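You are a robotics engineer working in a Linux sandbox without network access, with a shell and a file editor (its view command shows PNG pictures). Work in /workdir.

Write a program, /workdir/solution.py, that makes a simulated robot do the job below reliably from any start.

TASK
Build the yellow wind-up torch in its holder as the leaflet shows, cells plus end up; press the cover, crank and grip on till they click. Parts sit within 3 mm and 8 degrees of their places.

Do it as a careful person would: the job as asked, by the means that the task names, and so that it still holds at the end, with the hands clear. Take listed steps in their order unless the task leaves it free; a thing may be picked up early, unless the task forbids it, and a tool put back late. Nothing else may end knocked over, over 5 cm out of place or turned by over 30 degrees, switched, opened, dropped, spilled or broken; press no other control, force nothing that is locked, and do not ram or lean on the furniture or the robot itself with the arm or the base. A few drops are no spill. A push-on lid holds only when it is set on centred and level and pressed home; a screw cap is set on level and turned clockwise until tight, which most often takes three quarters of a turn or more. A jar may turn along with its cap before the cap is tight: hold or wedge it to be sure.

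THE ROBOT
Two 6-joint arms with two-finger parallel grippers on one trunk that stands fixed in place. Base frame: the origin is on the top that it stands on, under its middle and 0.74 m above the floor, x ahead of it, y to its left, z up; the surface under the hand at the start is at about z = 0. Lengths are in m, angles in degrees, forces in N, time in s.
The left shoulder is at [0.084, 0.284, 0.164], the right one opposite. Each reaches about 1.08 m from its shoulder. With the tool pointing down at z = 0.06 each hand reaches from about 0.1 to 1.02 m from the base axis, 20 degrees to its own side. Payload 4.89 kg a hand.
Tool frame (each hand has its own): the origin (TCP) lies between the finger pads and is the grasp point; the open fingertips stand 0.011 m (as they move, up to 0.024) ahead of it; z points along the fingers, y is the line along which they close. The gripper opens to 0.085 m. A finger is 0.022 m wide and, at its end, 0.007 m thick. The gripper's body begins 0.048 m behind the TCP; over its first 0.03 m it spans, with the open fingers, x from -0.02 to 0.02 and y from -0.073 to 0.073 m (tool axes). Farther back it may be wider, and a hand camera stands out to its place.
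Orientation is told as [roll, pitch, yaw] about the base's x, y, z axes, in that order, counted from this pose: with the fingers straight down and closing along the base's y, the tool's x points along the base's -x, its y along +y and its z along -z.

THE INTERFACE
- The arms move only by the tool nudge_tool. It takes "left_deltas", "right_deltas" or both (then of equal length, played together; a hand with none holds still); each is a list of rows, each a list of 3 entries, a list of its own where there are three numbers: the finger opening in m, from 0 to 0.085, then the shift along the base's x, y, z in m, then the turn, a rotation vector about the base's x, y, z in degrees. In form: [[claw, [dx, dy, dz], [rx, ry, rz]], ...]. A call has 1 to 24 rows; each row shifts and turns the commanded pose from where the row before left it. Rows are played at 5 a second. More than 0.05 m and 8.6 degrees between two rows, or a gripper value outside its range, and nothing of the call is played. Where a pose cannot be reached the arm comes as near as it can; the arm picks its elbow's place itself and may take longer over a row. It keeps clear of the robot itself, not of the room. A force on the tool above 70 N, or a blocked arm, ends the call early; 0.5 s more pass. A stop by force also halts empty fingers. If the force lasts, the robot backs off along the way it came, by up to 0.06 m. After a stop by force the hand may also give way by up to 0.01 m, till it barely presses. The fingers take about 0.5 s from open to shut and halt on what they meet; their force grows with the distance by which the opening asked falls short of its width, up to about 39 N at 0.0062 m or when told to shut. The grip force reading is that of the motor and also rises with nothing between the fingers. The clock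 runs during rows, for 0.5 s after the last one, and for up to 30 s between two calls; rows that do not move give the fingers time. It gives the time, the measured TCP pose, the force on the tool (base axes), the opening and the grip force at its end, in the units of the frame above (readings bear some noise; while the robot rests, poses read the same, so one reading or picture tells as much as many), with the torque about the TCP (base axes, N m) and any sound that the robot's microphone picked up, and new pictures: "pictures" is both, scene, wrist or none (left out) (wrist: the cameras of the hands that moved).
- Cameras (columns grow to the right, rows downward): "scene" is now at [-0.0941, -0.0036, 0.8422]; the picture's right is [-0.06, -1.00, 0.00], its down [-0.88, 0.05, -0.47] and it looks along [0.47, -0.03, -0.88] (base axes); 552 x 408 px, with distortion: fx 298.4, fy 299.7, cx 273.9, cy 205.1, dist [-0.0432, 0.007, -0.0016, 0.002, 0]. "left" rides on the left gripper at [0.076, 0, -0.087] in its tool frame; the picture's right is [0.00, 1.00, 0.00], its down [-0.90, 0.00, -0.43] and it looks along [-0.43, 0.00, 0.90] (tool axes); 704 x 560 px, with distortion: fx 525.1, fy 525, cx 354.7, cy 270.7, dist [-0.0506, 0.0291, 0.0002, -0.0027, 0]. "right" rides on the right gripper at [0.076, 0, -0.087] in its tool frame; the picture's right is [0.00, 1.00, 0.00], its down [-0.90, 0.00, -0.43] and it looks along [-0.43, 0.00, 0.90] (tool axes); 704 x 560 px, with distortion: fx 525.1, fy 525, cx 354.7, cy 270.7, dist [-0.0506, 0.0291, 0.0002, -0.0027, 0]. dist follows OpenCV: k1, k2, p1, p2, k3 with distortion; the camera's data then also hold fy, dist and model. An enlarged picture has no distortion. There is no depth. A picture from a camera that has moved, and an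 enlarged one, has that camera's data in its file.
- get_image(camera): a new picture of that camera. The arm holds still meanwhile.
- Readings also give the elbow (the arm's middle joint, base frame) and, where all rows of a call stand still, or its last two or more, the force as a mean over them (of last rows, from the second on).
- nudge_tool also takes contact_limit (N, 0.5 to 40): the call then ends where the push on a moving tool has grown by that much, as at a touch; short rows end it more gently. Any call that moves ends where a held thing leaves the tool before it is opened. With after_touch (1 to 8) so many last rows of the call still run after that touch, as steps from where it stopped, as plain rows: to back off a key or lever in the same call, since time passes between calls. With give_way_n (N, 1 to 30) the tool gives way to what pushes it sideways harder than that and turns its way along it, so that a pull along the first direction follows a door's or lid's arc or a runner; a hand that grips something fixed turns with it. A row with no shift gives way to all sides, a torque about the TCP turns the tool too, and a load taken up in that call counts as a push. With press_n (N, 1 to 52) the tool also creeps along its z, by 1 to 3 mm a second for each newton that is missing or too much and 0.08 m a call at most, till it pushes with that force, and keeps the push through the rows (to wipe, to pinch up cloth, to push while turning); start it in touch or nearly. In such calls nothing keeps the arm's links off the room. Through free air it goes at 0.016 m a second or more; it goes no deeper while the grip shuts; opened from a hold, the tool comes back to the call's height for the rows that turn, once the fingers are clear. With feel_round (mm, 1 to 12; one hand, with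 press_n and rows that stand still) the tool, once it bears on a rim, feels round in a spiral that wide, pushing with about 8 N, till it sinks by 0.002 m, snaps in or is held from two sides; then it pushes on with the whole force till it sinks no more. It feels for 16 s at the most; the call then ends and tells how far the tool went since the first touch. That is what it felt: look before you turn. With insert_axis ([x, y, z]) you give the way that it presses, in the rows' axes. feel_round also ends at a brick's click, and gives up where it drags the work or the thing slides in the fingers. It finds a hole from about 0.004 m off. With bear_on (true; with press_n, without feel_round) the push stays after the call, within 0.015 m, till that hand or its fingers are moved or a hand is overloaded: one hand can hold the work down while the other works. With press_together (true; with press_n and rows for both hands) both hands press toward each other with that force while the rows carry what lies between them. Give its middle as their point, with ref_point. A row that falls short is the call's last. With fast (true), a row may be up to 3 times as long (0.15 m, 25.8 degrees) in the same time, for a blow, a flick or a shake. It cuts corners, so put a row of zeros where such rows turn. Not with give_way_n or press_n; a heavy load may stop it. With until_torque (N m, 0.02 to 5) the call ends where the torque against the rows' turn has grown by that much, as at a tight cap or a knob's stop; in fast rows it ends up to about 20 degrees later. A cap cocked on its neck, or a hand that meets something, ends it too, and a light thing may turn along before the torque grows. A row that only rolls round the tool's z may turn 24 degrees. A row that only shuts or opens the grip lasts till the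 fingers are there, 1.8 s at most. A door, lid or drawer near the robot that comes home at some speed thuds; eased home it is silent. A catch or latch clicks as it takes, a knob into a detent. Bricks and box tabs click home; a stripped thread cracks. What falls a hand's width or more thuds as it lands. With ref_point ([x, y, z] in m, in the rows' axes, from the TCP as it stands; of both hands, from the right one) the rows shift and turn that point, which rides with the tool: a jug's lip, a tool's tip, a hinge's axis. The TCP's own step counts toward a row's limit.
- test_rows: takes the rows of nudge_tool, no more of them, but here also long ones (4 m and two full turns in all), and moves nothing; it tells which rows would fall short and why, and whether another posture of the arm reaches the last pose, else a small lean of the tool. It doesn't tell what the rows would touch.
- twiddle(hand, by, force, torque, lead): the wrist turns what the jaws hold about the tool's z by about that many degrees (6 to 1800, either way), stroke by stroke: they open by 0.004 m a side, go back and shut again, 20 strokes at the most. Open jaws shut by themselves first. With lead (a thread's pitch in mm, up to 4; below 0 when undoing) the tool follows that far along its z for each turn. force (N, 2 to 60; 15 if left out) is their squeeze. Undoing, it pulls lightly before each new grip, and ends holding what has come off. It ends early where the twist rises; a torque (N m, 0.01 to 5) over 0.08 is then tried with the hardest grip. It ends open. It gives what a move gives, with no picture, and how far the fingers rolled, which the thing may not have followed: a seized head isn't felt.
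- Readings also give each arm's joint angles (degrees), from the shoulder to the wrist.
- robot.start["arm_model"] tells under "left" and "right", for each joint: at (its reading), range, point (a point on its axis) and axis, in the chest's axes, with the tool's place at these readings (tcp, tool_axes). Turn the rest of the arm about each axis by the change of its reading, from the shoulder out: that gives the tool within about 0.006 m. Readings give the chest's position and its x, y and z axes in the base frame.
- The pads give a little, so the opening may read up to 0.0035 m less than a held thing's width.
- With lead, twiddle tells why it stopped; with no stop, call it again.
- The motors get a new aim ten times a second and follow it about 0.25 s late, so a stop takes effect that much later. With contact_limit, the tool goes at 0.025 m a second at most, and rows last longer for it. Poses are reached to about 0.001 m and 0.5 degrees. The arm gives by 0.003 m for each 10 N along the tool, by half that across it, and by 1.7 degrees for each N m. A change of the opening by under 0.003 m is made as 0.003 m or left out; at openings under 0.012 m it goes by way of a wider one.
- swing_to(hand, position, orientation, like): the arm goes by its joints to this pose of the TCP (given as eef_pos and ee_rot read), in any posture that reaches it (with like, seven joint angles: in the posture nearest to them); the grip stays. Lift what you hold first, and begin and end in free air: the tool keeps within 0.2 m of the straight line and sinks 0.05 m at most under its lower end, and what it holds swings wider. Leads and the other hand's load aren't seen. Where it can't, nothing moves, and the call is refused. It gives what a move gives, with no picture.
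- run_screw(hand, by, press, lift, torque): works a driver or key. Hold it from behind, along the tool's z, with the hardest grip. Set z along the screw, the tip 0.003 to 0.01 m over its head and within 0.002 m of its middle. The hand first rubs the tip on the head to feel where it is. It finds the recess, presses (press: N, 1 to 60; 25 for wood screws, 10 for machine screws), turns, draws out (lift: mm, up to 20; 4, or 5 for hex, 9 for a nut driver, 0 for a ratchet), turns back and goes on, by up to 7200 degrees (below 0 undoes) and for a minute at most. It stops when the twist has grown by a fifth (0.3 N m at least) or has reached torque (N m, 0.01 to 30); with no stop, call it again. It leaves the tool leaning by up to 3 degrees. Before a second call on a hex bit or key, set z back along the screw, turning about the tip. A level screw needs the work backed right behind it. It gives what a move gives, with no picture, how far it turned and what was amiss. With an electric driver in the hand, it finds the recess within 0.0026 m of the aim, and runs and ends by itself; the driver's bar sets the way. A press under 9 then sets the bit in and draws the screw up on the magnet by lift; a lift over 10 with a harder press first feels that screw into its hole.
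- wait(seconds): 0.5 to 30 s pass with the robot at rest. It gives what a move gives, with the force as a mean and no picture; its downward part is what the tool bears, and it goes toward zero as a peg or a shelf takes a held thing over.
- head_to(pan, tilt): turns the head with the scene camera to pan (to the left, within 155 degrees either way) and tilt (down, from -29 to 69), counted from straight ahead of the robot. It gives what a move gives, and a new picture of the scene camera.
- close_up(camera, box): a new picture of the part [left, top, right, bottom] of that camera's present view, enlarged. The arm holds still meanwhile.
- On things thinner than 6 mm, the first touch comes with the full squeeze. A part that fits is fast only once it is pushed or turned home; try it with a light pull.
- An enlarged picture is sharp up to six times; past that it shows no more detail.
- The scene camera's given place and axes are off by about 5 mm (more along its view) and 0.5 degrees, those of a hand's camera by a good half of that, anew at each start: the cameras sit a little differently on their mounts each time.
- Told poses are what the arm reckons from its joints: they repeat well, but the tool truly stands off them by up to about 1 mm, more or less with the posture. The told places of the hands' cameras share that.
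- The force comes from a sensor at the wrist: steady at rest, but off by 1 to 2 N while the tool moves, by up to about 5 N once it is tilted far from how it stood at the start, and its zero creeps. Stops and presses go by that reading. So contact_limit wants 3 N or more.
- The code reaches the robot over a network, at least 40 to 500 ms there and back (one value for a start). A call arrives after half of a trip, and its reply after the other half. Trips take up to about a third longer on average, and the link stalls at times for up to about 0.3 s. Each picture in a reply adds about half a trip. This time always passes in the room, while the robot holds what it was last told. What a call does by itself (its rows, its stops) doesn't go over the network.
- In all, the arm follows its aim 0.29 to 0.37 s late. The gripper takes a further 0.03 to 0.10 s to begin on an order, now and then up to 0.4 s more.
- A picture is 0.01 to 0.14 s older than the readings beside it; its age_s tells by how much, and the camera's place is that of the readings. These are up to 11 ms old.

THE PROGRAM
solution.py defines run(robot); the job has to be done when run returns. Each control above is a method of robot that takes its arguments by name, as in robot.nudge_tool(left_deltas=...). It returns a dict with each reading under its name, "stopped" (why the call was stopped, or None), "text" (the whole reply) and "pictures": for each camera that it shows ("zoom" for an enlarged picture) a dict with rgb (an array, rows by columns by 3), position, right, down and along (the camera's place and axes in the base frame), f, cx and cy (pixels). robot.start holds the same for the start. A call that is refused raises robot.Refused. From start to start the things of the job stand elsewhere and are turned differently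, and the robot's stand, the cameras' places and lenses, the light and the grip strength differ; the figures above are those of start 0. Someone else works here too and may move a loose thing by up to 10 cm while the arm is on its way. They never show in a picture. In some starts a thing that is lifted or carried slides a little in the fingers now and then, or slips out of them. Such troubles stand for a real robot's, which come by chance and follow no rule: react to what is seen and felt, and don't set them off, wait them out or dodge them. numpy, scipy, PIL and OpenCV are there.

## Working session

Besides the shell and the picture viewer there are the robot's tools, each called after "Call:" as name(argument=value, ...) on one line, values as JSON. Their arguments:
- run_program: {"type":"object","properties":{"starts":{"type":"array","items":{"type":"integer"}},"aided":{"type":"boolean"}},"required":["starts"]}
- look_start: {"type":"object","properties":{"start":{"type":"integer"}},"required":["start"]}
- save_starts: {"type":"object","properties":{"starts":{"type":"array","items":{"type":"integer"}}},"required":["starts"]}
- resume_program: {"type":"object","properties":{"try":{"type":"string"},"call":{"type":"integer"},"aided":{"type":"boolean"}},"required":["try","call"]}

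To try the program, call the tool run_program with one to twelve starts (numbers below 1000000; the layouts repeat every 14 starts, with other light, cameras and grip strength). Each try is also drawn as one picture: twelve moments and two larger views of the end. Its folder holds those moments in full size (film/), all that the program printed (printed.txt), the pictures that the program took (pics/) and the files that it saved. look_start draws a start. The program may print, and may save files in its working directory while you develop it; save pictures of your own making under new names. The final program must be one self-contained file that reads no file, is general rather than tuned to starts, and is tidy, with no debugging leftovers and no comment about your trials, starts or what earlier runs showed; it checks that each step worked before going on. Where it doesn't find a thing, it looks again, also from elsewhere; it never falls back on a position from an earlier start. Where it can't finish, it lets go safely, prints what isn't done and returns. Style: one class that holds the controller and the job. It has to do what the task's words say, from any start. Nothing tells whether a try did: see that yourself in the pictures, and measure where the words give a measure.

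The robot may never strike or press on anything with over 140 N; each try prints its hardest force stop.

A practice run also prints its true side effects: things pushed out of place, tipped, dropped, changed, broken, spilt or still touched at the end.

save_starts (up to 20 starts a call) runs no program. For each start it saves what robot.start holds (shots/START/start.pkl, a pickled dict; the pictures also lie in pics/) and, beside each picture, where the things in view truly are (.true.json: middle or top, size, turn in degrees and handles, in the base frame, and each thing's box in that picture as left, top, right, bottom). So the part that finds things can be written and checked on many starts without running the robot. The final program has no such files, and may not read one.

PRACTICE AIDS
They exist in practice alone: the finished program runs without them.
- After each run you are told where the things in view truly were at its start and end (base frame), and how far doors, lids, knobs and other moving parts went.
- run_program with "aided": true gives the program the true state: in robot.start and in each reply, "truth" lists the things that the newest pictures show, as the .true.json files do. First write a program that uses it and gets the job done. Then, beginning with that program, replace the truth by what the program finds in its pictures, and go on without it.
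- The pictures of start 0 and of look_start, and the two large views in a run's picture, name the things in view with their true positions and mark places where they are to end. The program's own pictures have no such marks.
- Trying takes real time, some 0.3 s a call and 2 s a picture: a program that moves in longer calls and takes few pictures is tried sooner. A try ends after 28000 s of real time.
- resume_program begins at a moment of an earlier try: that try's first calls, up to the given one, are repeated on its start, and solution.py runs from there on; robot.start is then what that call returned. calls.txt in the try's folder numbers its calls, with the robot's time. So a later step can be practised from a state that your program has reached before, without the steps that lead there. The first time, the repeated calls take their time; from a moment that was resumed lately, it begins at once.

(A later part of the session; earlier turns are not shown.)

```bash
cd /workdir && cat src/47_hunt.py src/35_parts.py; cat dv.py; cat tmp/drop_sol.py; cat devsol.sh
```

```text
# Finding a part in any attitude, from several views by a hand's camera.

def middle_of(entry):
    return (entry.low + entry.high) / 2


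def size_of(entry):
    return np.linalg.norm(entry.high - entry.low)


def lattice(*axes):
    return np.stack(np.meshgrid(*axes, indexing="ij"), axis=-1)


def open_table(view, triangles):
    """The pixels whose line of sight meets none of some triangles before it comes to the table."""
    rows, columns = view.rgb.shape[:2]
    pixels = lattice(np.linspace(0, rows, rows // 6), np.linspace(0, columns, columns // 6))[..., ::-1]
    rays = np.dstack([(pixels - view.centre) / view.focal, np.ones(pixels.shape[:2])]) @ view.camera[:3, :3].T
    points = view.camera[:3, 3] + rays * (view.camera[2, 3] + 2 * MM) / np.maximum(-rays[..., 2:], 0.1)
    seen = unhidden(view.camera[:3, 3], points.reshape(-1, 3), triangles).reshape(pixels.shape[:2])
    return cv2.resize(cv2.erode(np.uint8(seen), np.ones((3, 3))), (columns, rows)) > 0


def familiar(view, known):
    """For each direction, the pixels near which some known things have an edge."""
    marked = np.zeros((DIRECTIONS, *view.rgb.shape[:2]), bool)
    for name, pose in known.items():
        marks = edge_marks(view, KINDS[name].rough, pose, 4000)
        marked[map_cells(project(view, apply(pose, marks.points)), marks.normals)] = True
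    return ndimage.maximum_filter(marked, (3, 5, 5), mode="wrap")


def strangeness(view, entry, known, loose, old_edges):
    """How much each pixel looks like an edge of a part and not of anything known, and which pixels tell."""
    clear = open_table(view, view.hidden[0]) & (view.rgb.max(axis=2) > 0)
    view.free = open_table(view, np.concatenate(view.hidden))
    view.free |= view.free.mean() < 0.02
    cue = (edge_maps(view) * ~ndimage.maximum_filter(familiar(view, known) | old_edges, (5, 1, 1), mode="wrap")).max(axis=0)
    cue = cv2.dilate(cue, np.ones((3, 3))) ** 3 * (0.2 + 0.8 * likeness(tints_of(view), entry) ** 0.4)
    for pose, shape in [(known["holder"], HOLDER_MARKS), *((known[name], KINDS[name].rough) for name in loose)]:
        cue *= 1 - 0.9 * silhouette(view, apply(pose, shape.triangles), 2 * MM)
    return np.float32(cue * clear), np.float32(clear)


def likely_places(views, entry, low, high, known, loose, old_edges=False):
    """The places between two corners of the table at which all views show something strange; the likeliest first."""
    size, step = size_of(entry), 0.003
    places = lattice(np.arange(low[0], high[0], step), np.arange(low[1], high[1], step), np.arange(0.004, 0.065, step))
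    tops = np.zeros(places.shape[:2])
    for name, pose in known.items():
        points = apply(pose, KINDS[name].cloud)
        cells = np.rint((points[:, :2] - low[:2]) / step).astype(int)
        inside = ((cells >= 0) & (cells < tops.shape)).all(axis=1)
        np.maximum.at(tops, tuple(cells[inside].T), points[inside, 2])
    tops = ndimage.maximum_filter(tops, int(size / 2 / step) | 1)
    total = weight = 0
    for view in views:
        middle = frame(places.mean(axis=(0, 1, 2)))
        view = coarsened(view, middle, 0.55)
        pixels = project(view, places).reshape(len(places), -1, 2)
        cue, clear = (sample(cv2.GaussianBlur(image, (0, 0), size / 5 / pixel_size(view, middle[:3, 3])), pixels)
                      for image in strangeness(view, entry, known, loose, old_edges))
        total, weight = total + clear * np.log(cue / (clear + 0.01) + 0.004), weight + clear
    cues = np.exp((total - 3) / (weight + 0.6)).reshape(places.shape[:3])
    cues *= places[..., 2] < tops[..., None] + min(size / 2.5, 0.02)
    peaks = [tuple(peak) for peak in summits(cues, int(size / step) | 1)[:6]]
    if DEBUG: DEBUG.append([(places[peak], cues[peak]) for peak in peaks])
    return [places[peak] for peak in peaks[:4] if cues[peak] > max(0.01, cues[peaks[0]] / 4)]


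def attitudes(entry):
    """All attitudes of a small part; those of a large one that is nearly upright, on its side or overturned."""
    step, turn, limit = (7, 5, 28) if entry.large else (15, 15, 180) if entry.period else (10, 10, 180)
    for yaw, roll in itertools.product(range(0, 360 * entry.large, turn), range(40, 321, 10)):
        yield frame(yaw=yaw, roll=roll)
    for tilt in range(0, limit + 1, step):
        for yaw in np.linspace(0, 360, max(1, round(360 / step * np.sin(np.radians(tilt)))), endpoint=False):
            yield from turned(frame(yaw=yaw, pitch=tilt), range(0, entry.period or 1, turn))


def rough_fits(views, entry, poses, grain, known, others, span=14):
    """Some poses of a part, each shifted to where it best suits all views; (pose, score), the best first."""
    shape, place = entry.rough, apply(poses[0], middle_of(entry))
    shifts = lattice(*[grain * np.arange(-10, 11)] * 3).reshape(-1, 3)
    shifts = shifts[np.linalg.norm(shifts, axis=1) < 10.5 * grain]
    tops = others.data[others.query_ball_point(place, size_of(entry)), 2].max(initial=0)
    floors = np.array([apply(pose, entry.cloud)[:, 2].min() for pose in poses], np.float32)[:, None] + np.float32(shifts[:, 2])
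    totals = np.float32(-9) * ((floors < -1.5 * grain) | (floors > tops + 2 * grain))
    for view in views:
        view = coarsened(view, frame(place), grain / MM)
        maps = ndimage.gaussian_filter(edge_maps(view) * np.float32(1 - 0.7 * familiar(view, known)), 0.7, mode="wrap")
        windows = np.lib.stride_tricks.sliding_window_view(
            np.pad(maps, ((0, 0), (span, span), (span, span))), (2 * span + 1,) * 2, axis=(1, 2))
        columns, rows = np.rint(project(view, place + shifts) - project(view, place)).astype(int).clip(-span, span).T + span
        view.hidden, outlooks = [], {}
        for total, pose in zip(totals, poses):
            side = tuple(np.rint(4 * unit(view.camera[:3, 3] - place) @ pose[:3, :3]))
            if side not in outlooks:
                outlooks[side] = edge_marks(view, shape, pose, 200)
            marks = outlooks[side]
            pixels = project(view, apply(pose, marks.points)).clip(0, np.array(view.rgb.shape[1::-1]) - 1)
            normals = np.diff(project(view, apply(pose, shape.edges[marks.index, :2])), axis=1)[:, 0, ::-1] * (1, -1)
            scores = np.tensordot(marks.weights, windows[map_cells(pixels, normals)], 1)
            total += scores[rows, columns] / (marks.weights.sum() + 10)
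    return sorted(((moved(pose, shifts[total.argmax()]), total.max()) for pose, total in zip(poses, totals)),
                  key=lambda fit: -fit[1])


def can_lie(entry, pose, others, triangles):
    """Tells whether a part would rest on something there, without being sunk into the table or into other things."""
    points = apply(pose, entry.cloud[::len(entry.cloud) // 200 + 1])
    lowest, nearest = points[:, 2].min(), others.query(points, distance_upper_bound=0.01)[0].min()
    return (lowest > -2.5 * MM and min(lowest, nearest - MM) < 3.5 * MM
            and unhidden(pose[:3, 3] + UP, points + 2 * MM * UP, triangles).mean() > 0.85)


def evidence(views, shape, pose, play):
    """The length of a shape's edges that are borne out by edges of nothing else, and of all those in view.
    Each view may put the shape off by play (m)."""
    hits = total = 1e-9
    for view in views:
        own = refine([view], shape, search(view, shape, [pose], play)[0], (0.3,) * 6, (3,)) if play else pose
        marks = edge_marks(view, shape, own)
        if len(marks.points):
            found = edge_offsets(view, marks, own, 3)
            fresh = 1 - 0.7 * view.familiar[map_cells(project(view, found.points), marks.normals)]
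            lengths = marks.weights * marks.spacing * pixel_size(view, pose[:3, 3])
            hits += lengths @ (fresh * found.clarity * np.exp(-(found.offsets / 1.5) ** 2))
            total += lengths @ (0.5 + fresh / 2)
    return hits, total


def make_out(views, entry, place, known):
    """The pose of a part that lies in any attitude near a place among some known things, and how well it fits."""
    others = cKDTree(np.vstack([apply(pose, KINDS[name].cloud) for name, pose in known.items()]))
    triangles = np.concatenate([apply(pose, KINDS[name].rough.triangles) for name, pose in known.items()])
    coarse = min(size_of(entry) / 30, 2.4 * MM)
    centred = frame(-middle_of(entry))
    fits = rough_fits(views, entry, [frame(place) @ attitude @ centred for attitude in attitudes(entry)], coarse, known, others)
    for count, grain in ((60, 0.6 * coarse), (20, coarse / 3), (6, 0.22 * MM)):
        if count == 20:
            angles = np.arange(-2, 3) * np.degrees(1.5 * coarse / size_of(entry))
            sways = [inverse(centred) @ frame((0, 0, 0), *turn) @ centred
                     for turn in itertools.product(angles if entry.period else [0], 2 * angles[1:-1] if entry.large else angles, 2 * angles)]
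            poses = [pose @ sway for pose in distinct(entry, fits, 5, 3 * coarse) for sway in sways]
            fits = fits[:8] + rough_fits(views, entry, poses, 0.4 * coarse, known, others)
        level, last = [coarsened(view, frame(place), grain / MM) for view in views], count == 6
        for view in level:
            view.familiar = familiar(view, known)
        poses, fits, shape = distinct(entry, fits, count, 4 * grain), [], entry.shape if last else entry.rough
        if last and entry.teeth:
            poses = [phase for pose in poses[:4] for phase in turned(pose, np.arange(4) * 90 / entry.teeth)]
        for pose in poses:
            pose = refine(level, shape, pose, np.repeat([5 * grain / MM, 8], 3), (4, 3, 2))
            hits, length = evidence(level, shape, pose, 1.2 * MM * last)
            share = hits / max(length, 6 * size_of(entry)) * (1 if can_lie(entry, pose, others, triangles) else 0.5)
            fits.append((pose, share, length))
        fits = [fit[:2] for fit in sorted(fits, key=lambda fit: -fit[1] * fit[2] ** 0.4)]
        if DEBUG: DEBUG.append(fits[:6])
    return fits[0]


def tidied(entry, pose):
    """A part that is as good as upright or on the table is taken to be so, and a round one to have its y level."""
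    if tilt_of(pose) < 2.5:
        pose = frame(pose[:3, 3], yaw_of(pose) * bool(entry.period))
    elif not entry.period:
        pose = frame(pose[:3, 3], np.degrees(np.arctan2(pose[1, 2], pose[0, 2])), tilt_of(pose))
    lowest = apply(pose, entry.cloud)[:, 2].min()
    return moved(pose, -lowest * UP) if lowest < 1.2 * MM else pose


# The things of the job. Each one's frame has its origin on its underside and x toward the lens end.

PINS = {"white gear": (-42.0, 6.4, 14), "blue gear": (-24.4, -5.3, 18), "red gear": (-3.4, 4.1, 22)}
CELL_ROWS = (16.4, -16.4, 0)

# Tints: brightness, redness and blueness beside the table's, and how much each of them varies.
GREY, PALE = ((-0.1, 0.05, -0.03), (0.45, 0.07, 0.07)), ((0.3, 0.07, -0.05), (0.3, 0.08, 0.08))
WHITE, BLACK = ((0.42, 0.08, -0.05), (0.2, 0.07, 0.07)), ((-0.75, 0.05, -0.03), (0.3, 0.12, 0.12))
RED, YELLOW = ((-0.3, 0.78, -0.1), (0.45, 0.25, 0.15)), ((0, 0.26, -1), (0.45, 0.15, 0.3))
BLUE, TEAL = ((-0.1, -0.26, 0.4), (0.4, 0.12, 0.15)), ((-0.17, -0.22, 0.06), (0.3, 0.08, 0.08))
METAL, GREEN = ((0.42, 0.09, -0.06), (0.3, 0.07, 0.07)), ((-0.5, -0.2, -0.18), (0.35, 0.15, 0.12))
BRASS = ((-0.1, 0.25, -0.7), (0.5, 0.15, 0.3))


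def holder_shape():
    lugs = [block([(16, 8.7, 8), (16, 8.7, 13.3), (13.3, 5.8, 16.2)], (x, y))
            for x in (55.85, -48.1) for y in (32.7, -32.7)]
    lugs += [block([(8.8, 20.1, 8), (8.8, 20.1, 13.3), (5.8, 17.2, 16.2)], (x, 0)) for x in (79.6, -74.8)]
    return joined(block([(200, 96, 0), (200, 96, 6.5), (198.6, 94.8, 8)]), *lugs,
                  prism(np.array([(39.8, -39), (20.2, -32), (20.2, -46)]), 8, 8.2))


def case_shape():
    def rib(x, y, length, width, top, lead=1.4):
        narrowed = [max(size - 1.2 * lead / 1.4, 0.4) for size in (length, width)]
        return block([(length, width, 3), (length, width, top - lead), (*narrowed, top)], (x, y))

    shapes = [loft([(torch_outline(), 0), (torch_outline(), 11), (torch_outline(3), 11), (torch_outline(3), 3),
                    (0 * torch_outline(), 3)]),
              lathe([(14.4, 3), (14.4, 8), (13.2, 8), (12.4, 6.5), (12.4, 3)], (-54.5, -8)),
              rib(34.3, 0, 1.7, 28, 9), rib(45, 0, 2.3, 28, 9), rib(62.3, 0, 1.5, 28, 9), rib(-68, 8.5, 2.8, 8, 17, 2.8)]
    shapes += [lathe([(3.8, 3), (3.8, z), (1.5, z), (1.5, z + 8), (0.6, z + 9.6), (0, z + 9.6)], (x, y), 18)
               for x, y, z in PINS.values()]
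    for y in CELL_ROWS:
        shapes += [lathe([(8.65, 3), (8.65, 9), (7.42, 9), (7.42, 3)], (24.5, y), 24),
                   prism(circle(4, 18), 3, 3.1, (24.5, y))]
    for side in (-1, 1):
        shapes += [rib(39.5, side * 18.55, 8, 2.3, 9), rib(54, side * 19.55, 13, 2.3, 9),
                   rib(66.4, side * 20.7, 5.9, 2.5, 16, 2.4), rib(-10.5, side * 23.4, 8, 2.8, 17, 2.8),
                   rib(39.5, side * 23.4, 8, 2.8, 17, 2.8)]
    return joined(*shapes)


def gear_shape(teeth, smooth=False):
    pinion = prism(circle(5.2), 3, 12)
    return joined(cogs(teeth, 0, 3, smooth), pinion if smooth else without_edges(pinion), hole(1.72, (0, 0, 12), 0))


def red_gear_shape(teeth, smooth=False):
    return joined(cogs(teeth, 0, 3, smooth), lathe([(6, 3), (6, 11), (4, 11), (4, 23.6), (2.85, 25.5), (0, 25.5)]))


def dynamo_shape(teeth, smooth=False):
    return joined(lathe([(11, 0), (12.05, 1), (12.1, 9.3), (11.5, 10), (0, 10)]), lathe([(12.12, 3), (12.12, 7.4)]),
                  cogs(teeth, 10, 20, smooth))


def rest_shape():
    ribs = [block([(3.2, 25, 4), (3.2, 25, 7.5), (1.8, 24, 9)], (x, 0)) for x in (-25.4, -14.6, 14.6, 25.4)]
    return joined(prism(rectangle(68, 52), 0, 4), without_edges(joined(*ribs)))


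def board_shape():
    return joined(prism(rectangle(8, 34), 0, 7), prism(rectangle(1.6, 33), 7, 20), prism(rectangle(8, 10), 16, 22),
                  lathe([(1.6, 22), (1.6, 26.8), (0.8, 28), (0, 28)], count=18))


def reflector_shape():
    return joined(block([(13.2, 35, 0), (14.8, 36.1, 0.8), (14.8, 36.1, 26.1)]),
                  prism(np.array([(5.8, 0), (-4.3, 7.3), (-4.3, -7.3)]), 26.1, 26.2),
                  *(hole(5.45, (7.4, y, 16.1), 90) for y in (-11.65, 0, 11.65)))


def cover_shape():
    outer, inner, holes = torch_outline(), torch_outline(3), ((5.2, -3.15, 4.1), (6.15, 39.75, 0))
    shell = loft([(0 * inner, 24.1), (inner, 24.1), (inner, 0), (outer, 0), (outer, 24), (torch_outline(1), 27), (0 * outer, 27)],
                 (-0.3, 0))
    window = prism(rectangle(3, 35.1)[::-1], 0, 17.2, (70.7, 0))
    edges = np.concatenate([shell.edges, window.edges])
    across = (edges[:, :2, 0].min(axis=1) > 0.069) & (edges[:, :2, 2].max(axis=1) == 0) & (np.ptp(edges[:, :2, 1], axis=1) > 0.03)
    return joined(SimpleNamespace(edges=edges[~across], triangles=shell.triangles),
                  *(prism(circle(radius), 26.9, 27.05, at) for radius, *at in holes),
                  *(hole(radius, (*at, 24.1)) for radius, *at in holes))


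def crank_shape():
    end = np.roll(circle(6, 24), 8, axis=0)[:17] + (30, 0)
    return joined(lathe([(8, 0), (8, 10.35), (7, 11.4), (0, 11.4)]), prism(np.vstack([(4, -5.5), end, (4, 5.5)]), 0, 7),
                  lathe([(2.5, 7), (2.5, 14), (1.35, 15.2), (0, 15.2)], (30, 0), 18))


def cell_shape(afar=False):
    body = lathe([(6.4, 0), (7.15, 0.75), (7.15, 14.9), (6.45, 15.6), (2, 15.6), (2, 17.1), (0, 17.1)])
    if afar:
        return joined(without_edges(body), prism(circle(7.1), 15.2, 15.3))
    return joined(body, lathe([(7.16, 10.8), (7.16, 10.81)]))


def kind(shape, tints, period=0, host="case", seat=(0, 0, 0), entry=0, holds=(), press=None, clicks=False,
         rough=None, afar=None, teeth=0):
    """period: the turn that looks the same (0 if round). seat: its place on its host. entry: how far above
    that place it first meets its guides. holds: x, fingertip height, width, and the hand's yaw (None for any).
    press: x and height of the spot where it may be pushed home. rough: its shape without teeth.
    afar: the edges that show from afar."""
    rough = rough or shape
    cloud = cloud_of(rough)
    return SimpleNamespace(
        shape=shape, rough=rough, afar=afar or rough, tints=np.array(tints), cloud=cloud, low=cloud.min(axis=0), high=cloud.max(axis=0),
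        large=cloud[:, 0].max() > 0.05, period=period, teeth=teeth, host=host, seat=frame(MM * np.array(seat)), entry=entry * MM, clicks=clicks,
        press=press and MM * np.array([press[0], 0, press[1]]),
        holds=[SimpleNamespace(x=x * MM, height=height * MM, width=width * MM, yaw=yaw, cost=rank + abs(x) / 10)
               for rank, (x, height, width, yaw) in enumerate(holds)])


def toothed(shape, teeth, tints, **traits):
    return kind(shape(teeth), tints, rough=shape(teeth, True), teeth=teeth, **traits)


CELLS = [f"cell {number}" for number in (1, 2, 3)]
KINDS = {
    "holder": kind(holder_shape(), [TEAL], 360, None),
    "rest": kind(rest_shape(), [PALE, WHITE], 180, None),
    "case": kind(case_shape(), [GREY], 360, "holder", (2.45, 0, 8), 8.4,
                 [(x, 2.5, 56, 0) for x in (0, 18, -18, -27, 34)], (-3.4, 31.6)),
    **{name: kind(cell_shape(), [METAL, GREEN], seat=(24.5, y, 3), entry=6, afar=cell_shape(True),
                  holds=[(0, 7.5, 14, None), (0, 9.3, 14, None)], press=(0, 17.1)) for name, y in zip(CELLS, CELL_ROWS)},
    "dynamo": toothed(dynamo_shape, 13, [METAL, BRASS], seat=(-54.5, -8, 3), entry=5, holds=[(0, 11.8, 8, None)],
                      press=(0, 20)),
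    **{name: toothed(gear_shape, teeth, [tint], seat=PINS[name], entry=9.6, holds=[(0, 5, 10, None)], press=(0, 12))
       for name, teeth, tint in (("white gear", 50, WHITE), ("blue gear", 53, BLUE))},
    "red gear": toothed(red_gear_shape, 60, [RED], seat=PINS["red gear"], entry=9.6, holds=[(0, 4.7, 12, None)],
                        press=(0, 25.5)),
    "board": kind(board_shape(), [BLACK, GREEN, BRASS, METAL], 180, seat=(39.5, 0, 3), entry=6,
                  holds=[(0, 17.9, 8, 90), (0, 15, 33, 0)]),
    "button": kind(joined(lathe([(5, 0), (5, 15.5), (3.2, 17.5), (0, 17.5)]), hole(2.75)), [RED], host="board",
                   seat=(0, 0, 22), entry=6, holds=[(0, 5, 10, None)]),
    "lens": kind(joined(prism(rectangle(5.6, 38), 0, 26.4), prism(rectangle(5.65, 38.05), 26.4, 28)), [PALE, WHITE], 180,
                 seat=(66.3, 0, 3), entry=13, holds=[(0, 16, 5.6, 90), (0, 17, 38, 0)], press=(0, 28)),
    "reflector": kind(reflector_shape(), [GREY, METAL], 360, seat=(53.9, 0, 3), entry=6, holds=[(-3, 16, 36, 0)],
                      press=(0, 26)),
    "cover": kind(cover_shape(), [YELLOW], 360, seat=(0, 0, 11), entry=12,
                  holds=[(x, 8, 56, 0) for x in (0, 20, -20, 40, -45)], press=(17, 27), clicks=True),
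    "crank": kind(crank_shape(), [BLACK], 360, "red gear", (0, 0, 17), 8,
                  [(0, 2.5, 16, 0), (17, 2, 11, 0), (30, 8, 5, None)], (0, 11.4), True),
    "grip": kind(joined(lathe([(7, 0), (7, 14), (5.5, 15.5), (0, 15.5)]), hole(3.7)), [YELLOW], host="crank",
                 seat=(30, 0, 7), entry=8.2, holds=[(0, 4, 14, None)], press=(0, 15.5), clicks=True),
}
SLOTS = [frame((0.02, 0, 0.004)), frame((-0.02, 0, 0.004))]
LOOKING_ORDER = ["cover", "case", "rest", "board", "lens", "red gear", "blue gear", "white gear", "crank", "reflector",
                 "dynamo", "grip", "button", *CELLS]
STEPS = [name for name, entry in KINDS.items() if entry.host]
TAKING_PLAY, TIGHT_PLAY, LEAVING_PLAY = 0.012, 0.005, 0.004
TILTS = ((10, -10, 20, -20), (30, -30, 42, -42))
TABLE_AREA = np.array([(-0.12, -0.48), (0.46, 0.48)])


# What stands in the scene camera's way, and the lower part of the leaflet, which leans back along its x.
ROBOT_SHAPE = joined(lathe([(50, 0), (50, 55), (0, 55)]), prism(rectangle(174, 53), 86, 106, (-18, 0)),
                     loft([(circle(19), 100), (circle(19) + (-113, 0), 700)]),
                     *(lathe([(76, 0), (76, 30), (62, 60), (62, 240), (0, 240)], (60, y)) for y in (-420, 420)))
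HOLDER_MARKS = joined(prism(rectangle(33, 9), 8, 8.1, (0, -39)), *(prism(circle(3.5), 8, 10, at) for at in rectangle(181, 77)))
OFF_THE_TABLE = prism(rectangle(1400, 400), -1, 0, (0, -420))
LEAFLET_LEAN = frame(pitch=30)
LEAFLET = placed(prism(rectangle(2, 424), 0, 303, (1, 0)), LEAFLET_LEAN)
LEAFLET_FOOT = placed(prism(rectangle(2, 424), 0, 110, (1, 0)), LEAFLET_LEAN)
LEAFLET_FOOT.edges = LEAFLET_FOOT.edges[LEAFLET_FOOT.edges[:, :2, 2].min(axis=1) < 0.01]
import sys; sys.path.insert(0,'/workdir')
import os,pickle,time,glob,json,zlib
from fitdev import *
NAMES={'blue gear':'blue gear','bottom case':'case','crank arm':'crank','crank grip':'grip','dynamo':'dynamo','flat lens':'lens','push button':'button','red gear':'red gear','short cell':'cell','switch board':'board','top cover':'cover','triple reflector':'reflector','white gear':'white gear'}
def truth_poses(tr):
    P={}; n=0
    for t in tr:
        k=NAMES.get(t['name'])
        if not k: continue
        if k=='cell': n+=1; k=f'cell {n}'
        T=frame((*t['centre'][:2],t['foot_top_z'][0]),t['yaw'])
        P[k]=T@frame((-.014,0,0)) if k=='crank' else T
    if 'board' in P and 'lens' in P:
        d=P['lens'][:3,3]-P['board'][:3,3]; c=(P['lens'][:3,3]+P['board'][:3,3])/2
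        P['rest']=frame((c[0],c[1],0),np.degrees(np.arctan2(d[1],d[0])))
    return P
def layout(k):
    d='runs/004_start0' if k==0 else 'runs/006_start13' if k==13 else f'runs/005_start{k}'
    P=truth_poses(json.load(open('/workdir/'+d+'/truth.json')))
    if 'cell 3' not in P: P['cell 3']=frame((.06,.065,0))
    P['holder']=frame((.135,.011,0),90) if k in(4,7) else frame((.165,-.01,0),-90)
    return P
def leaf(k):
    H=layout(k)['holder']
    if k in (4,7): return inverse(H)@frame((-.085,.03,0),180 if k==4 else 175.7)
    t=[t for t in json.load(open(f'/workdir/shots/{k}/pics/000_scene.true.json'))['things'] if t['name']=='leaflet'][0]
    return inverse(H)@frame((*t['centre'][:2],0),t['yaw']+90)@frame((-.0965,0,0))
def mmm(T): return '[%.1f %.1f %.1f y%.1f t%.1f]'%(*(T[:3,3]*1000),yaw_of(T),tilt_of(T))
class X(TorchBuilder):
    n=0
    def __init__(s,robot,K=None):
        if len(robot.start['pictures'])<3:
            st=robot.start; robot.start=pickle.load(open(f'/workdir/shots/{K}/start.pkl','rb')); super().__init__(robot); robot.start=s.reading=st
        else: super().__init__(robot)
    def note(s,view,name,pose,score,shape=None):
        import inspect; tag=inspect.stack()[1].function
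        s.n+=1; os.makedirs('v',exist_ok=True); f=f'v/{s.n:03d}_{tag}_{name.replace(" ","")}'
        Image.fromarray(draw(view,[(shape or KINDS[name].shape,pose)],size=480,count=900)).save(f+'.jpg',quality=88)
        pickle.dump(dict(png=cv2.imencode('.png',view.rgb)[1],camera=view.camera,focal=view.focal,centre=view.centre,hidden=[np.float32(h) for h in view.hidden],name=name,pose=pose,tool=s.pose() if s.hand else None,score=score),open(f+'.pkl','wb'))
        s.say(f'  {s.n} {tag} {name} score {score:.2f}',pose)
    def keep_views(s,tag,name,views,spot):
        s.n+=1; os.makedirs('v',exist_ok=True); f=f'v/{s.n:03d}_{tag}_{name.replace(" ","")}'
        pickle.dump(dict(views=[dict(png=cv2.imencode('.png',v.rgb)[1],camera=v.camera,focal=v.focal,centre=v.centre,hidden=[np.float32(h) for h in v.hidden]) for v in views],name=name,spot=spot,poses=dict(s.poses),built=list(s.built),truth=getattr(s,'last_truth',None)),open(f+'.set','wb'))
        s.say(f'  {s.n} {tag} views {len(views)} {name}',spot*1000)
    def stock(s,view,loose):
        s.n+=1; os.makedirs('v',exist_ok=True); f=f'v/{s.n:03d}_stock'
        pickle.dump(dict(png=cv2.imencode('.png',view.rgb)[1],camera=view.camera,focal=view.focal,centre=view.centre,poses=dict(s.poses),built=list(s.built)),open(f+'.pkl','wb'))
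        im=view.rgb.copy()
        for n in loose:
            if n in s.poses: cv2.putText(im,n,tuple(int(x) for x in project(view,s.poses[n][:3,3])+(14,-14)),0,.5,(255,0,255),1)
        Image.fromarray(im).save(f+'.jpg',quality=88)
        s.say(f'  {s.n} stock MISSING',[n for n in loose if n not in s.poses],*[x for n in loose if n in s.poses for x in (n,s.poses[n])])
    def say(s,*a):
        t=' '.join(mmm(x) if isinstance(x,np.ndarray) and x.shape==(4,4) else str(np.round(x,2)) if isinstance(x,(np.ndarray,float)) else str(x) for x in a)
        open('log.txt','a').write(f'{s.reading["clock"]:.0f} {t}\n')
    def keep(s,tag):
        d={k:v for k,v in s.__dict__.items() if k not in('robot','reading','lenses')}; d['clock']=s.reading['clock']
        if d.get('first_edges') is not None: d['first_edges']=(np.packbits(d['first_edges']),d['first_edges'].shape); d['first_edges']=(zlib.compress(d['first_edges'][0].tobytes()),d['first_edges'][1])
        pickle.dump(d,open(f'state_{tag.replace(" ","")}.pkl','wb'))
    def load(s,f):
        s.__dict__.update(pickle.load(open(f,'rb')))
        if isinstance(s.first_edges,tuple): b,sh=s.first_edges; s.first_edges=np.unpackbits(np.frombuffer(zlib.decompress(b),np.uint8))[:np.prod(sh)].reshape(sh)>0
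        elif s.first_edges is None: s.first_edges=False
def which_layout(robot):
    P=truth_poses(robot.start['truth']) ; best=[]
    for k in range(14):
        L=layout(k); best.append(np.mean([np.linalg.norm(P[n][:2,3]-L[n][:2,3]) for n in P if n in L and not n.startswith('cell')] or [9]))
    return int(np.argmin(best))
class Timed:
    def __init__(s,r): s.__dict__.update(r=r,T={})
    def __setattr__(s,k,v): setattr(s.r,k,v)
    def __getattr__(s,k):
        a=getattr(s.r,k)
        if k in('start','Refused'): return a
        def f(*p,**q):
            t=time.time()
            try: return a(*p,**q)
            finally: e=s.T.setdefault(k,[0,0]); e[0]+=1; e[1]+=time.time()-t
        return f
def dev_run(robot,job=None,K=None,cls=None):
    import traceback
    r=Timed(robot); b=(cls or X)(r,K); t=time.time()
    try: (job or X.run)(b)
    except Exception as e:
        b.keep('fail'); b.say(traceback.format_exc()); print('FAILED',repr(e),b.built[-1:])
    b.say('real time %.0f cpu %.0f'%(time.time()-t,time.process_time()),{k:(v[0],round(v[1])) for k,v in r.T.items()})

class Dropper(X):
    """lets parts fall on purpose, to practise finding them again"""
    which=None; dropped=(); seed=0
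    def place(s,name,plan):
        if plan.seating and name not in s.dropped and (s.which is None or name in s.which):
            s.dropped=(*s.dropped,name); rng=np.random.default_rng([s.seed,STEPS.index(name)])
            path=s.path_to(s.state_at(moved(plan.release,s.headroom(name,plan.goal)*UP)),s.opening[s.hand],[plan.release])
            if path is not None:
                rows=s.rows_along([s.pose(),*path],0.02); k=int(len(rows)*rng.uniform(.35,.95))
                s.keep('drop'+name)
                if k>10: s.nudge(rows[:k-10]); rows=rows[k-10:]; k=10
                w=min(.085,s.held_width+.012)
                rows=[[0. if i<k-1 else w,[float(v) for v in a],[float(v) for v in b]] for i,(a,b) in enumerate(rows[:k+2])]
                s.reading=s.robot.nudge_tool(**{s.hand+'_deltas':rows}); s.rest(1); s.say('DROPPED',name,s.pose_of(name)); s.forget(name); s.held=None; s.opening[s.hand]=w
                s.keep('lost'+name)
                return None
        return super().place(name,plan)

class Collector(Dropper):
    def collect(s,name):
        for _ in range(3):
            if name not in s.poses: return
            plan=s.choose(name); s.take_up(*plan.arm)
            if plan.goal is None or not s.take(name,plan): return
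            plan.seating=True; s.which=None; s.place(name,plan); break
        if s.held: s.put_down(); return
        E=KINDS[name]; spot=apply(s.last_seen[name],middle_of(E))*(1,1,0); s.last_truth=None
        seen=[]
        orig=s.look
        def look(*a):
            v=orig(*a); seen.extend(s.robot.get_image(camera=s.hand).get('truth') or []); return v
        s.look=look
        views=s.views_of(spot+lattice((-.2,.2),(-.2,.2),(0,)).reshape(-1,3),name); del s.look
        c=[t for t in seen if NAMES.get(t['name'])==(name[:4] if name[:4]=='cell' else name)]
        c=[t for t in c if all(np.linalg.norm(apply(p,middle_of(KINDS[o]))-t['centre'])>.006 for o,p in s.poses.items() if o[:4]==name[:4]) and all(np.linalg.norm(np.array(t['centre'])-g)>.006 for g in s.gone)]
        s.last_truth=dict(me=c[-1] if c else None,gone=list(s.gone)); s.keep_views('wide',name,views,spot); s.say('truth',c[-1:] )
        if c:
            s.gone.append(np.array(c[-1]['centre'])); place=np.array(c[-1]['centre'])+s.random.normal(0,.002,3)
            s.keep_views('close',name,s.views_of(place+.7*size_of(E)*np.vstack([np.eye(3),-np.eye(3)]),name),place); s.keep('seen'+name)
import sys; sys.path.insert(0,'/workdir')
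from dv import *
def job(s):
    k=which_layout(s.robot); s.seed=k+100*BATCH; s.which=[n for j,n in enumerate(STEPS) if (j+k+BATCH)%3==0]; s.say('layout',k,s.which)
    s.run()
BATCH=0
def run(robot): dev_run(robot,job,cls=Dropper)
sh /workdir/build.sh
cat > /workdir/solution.py <<'F'
import sys; sys.path.insert(0,'/workdir')
from dv import *
def run(robot): dev_run(robot)
F
```

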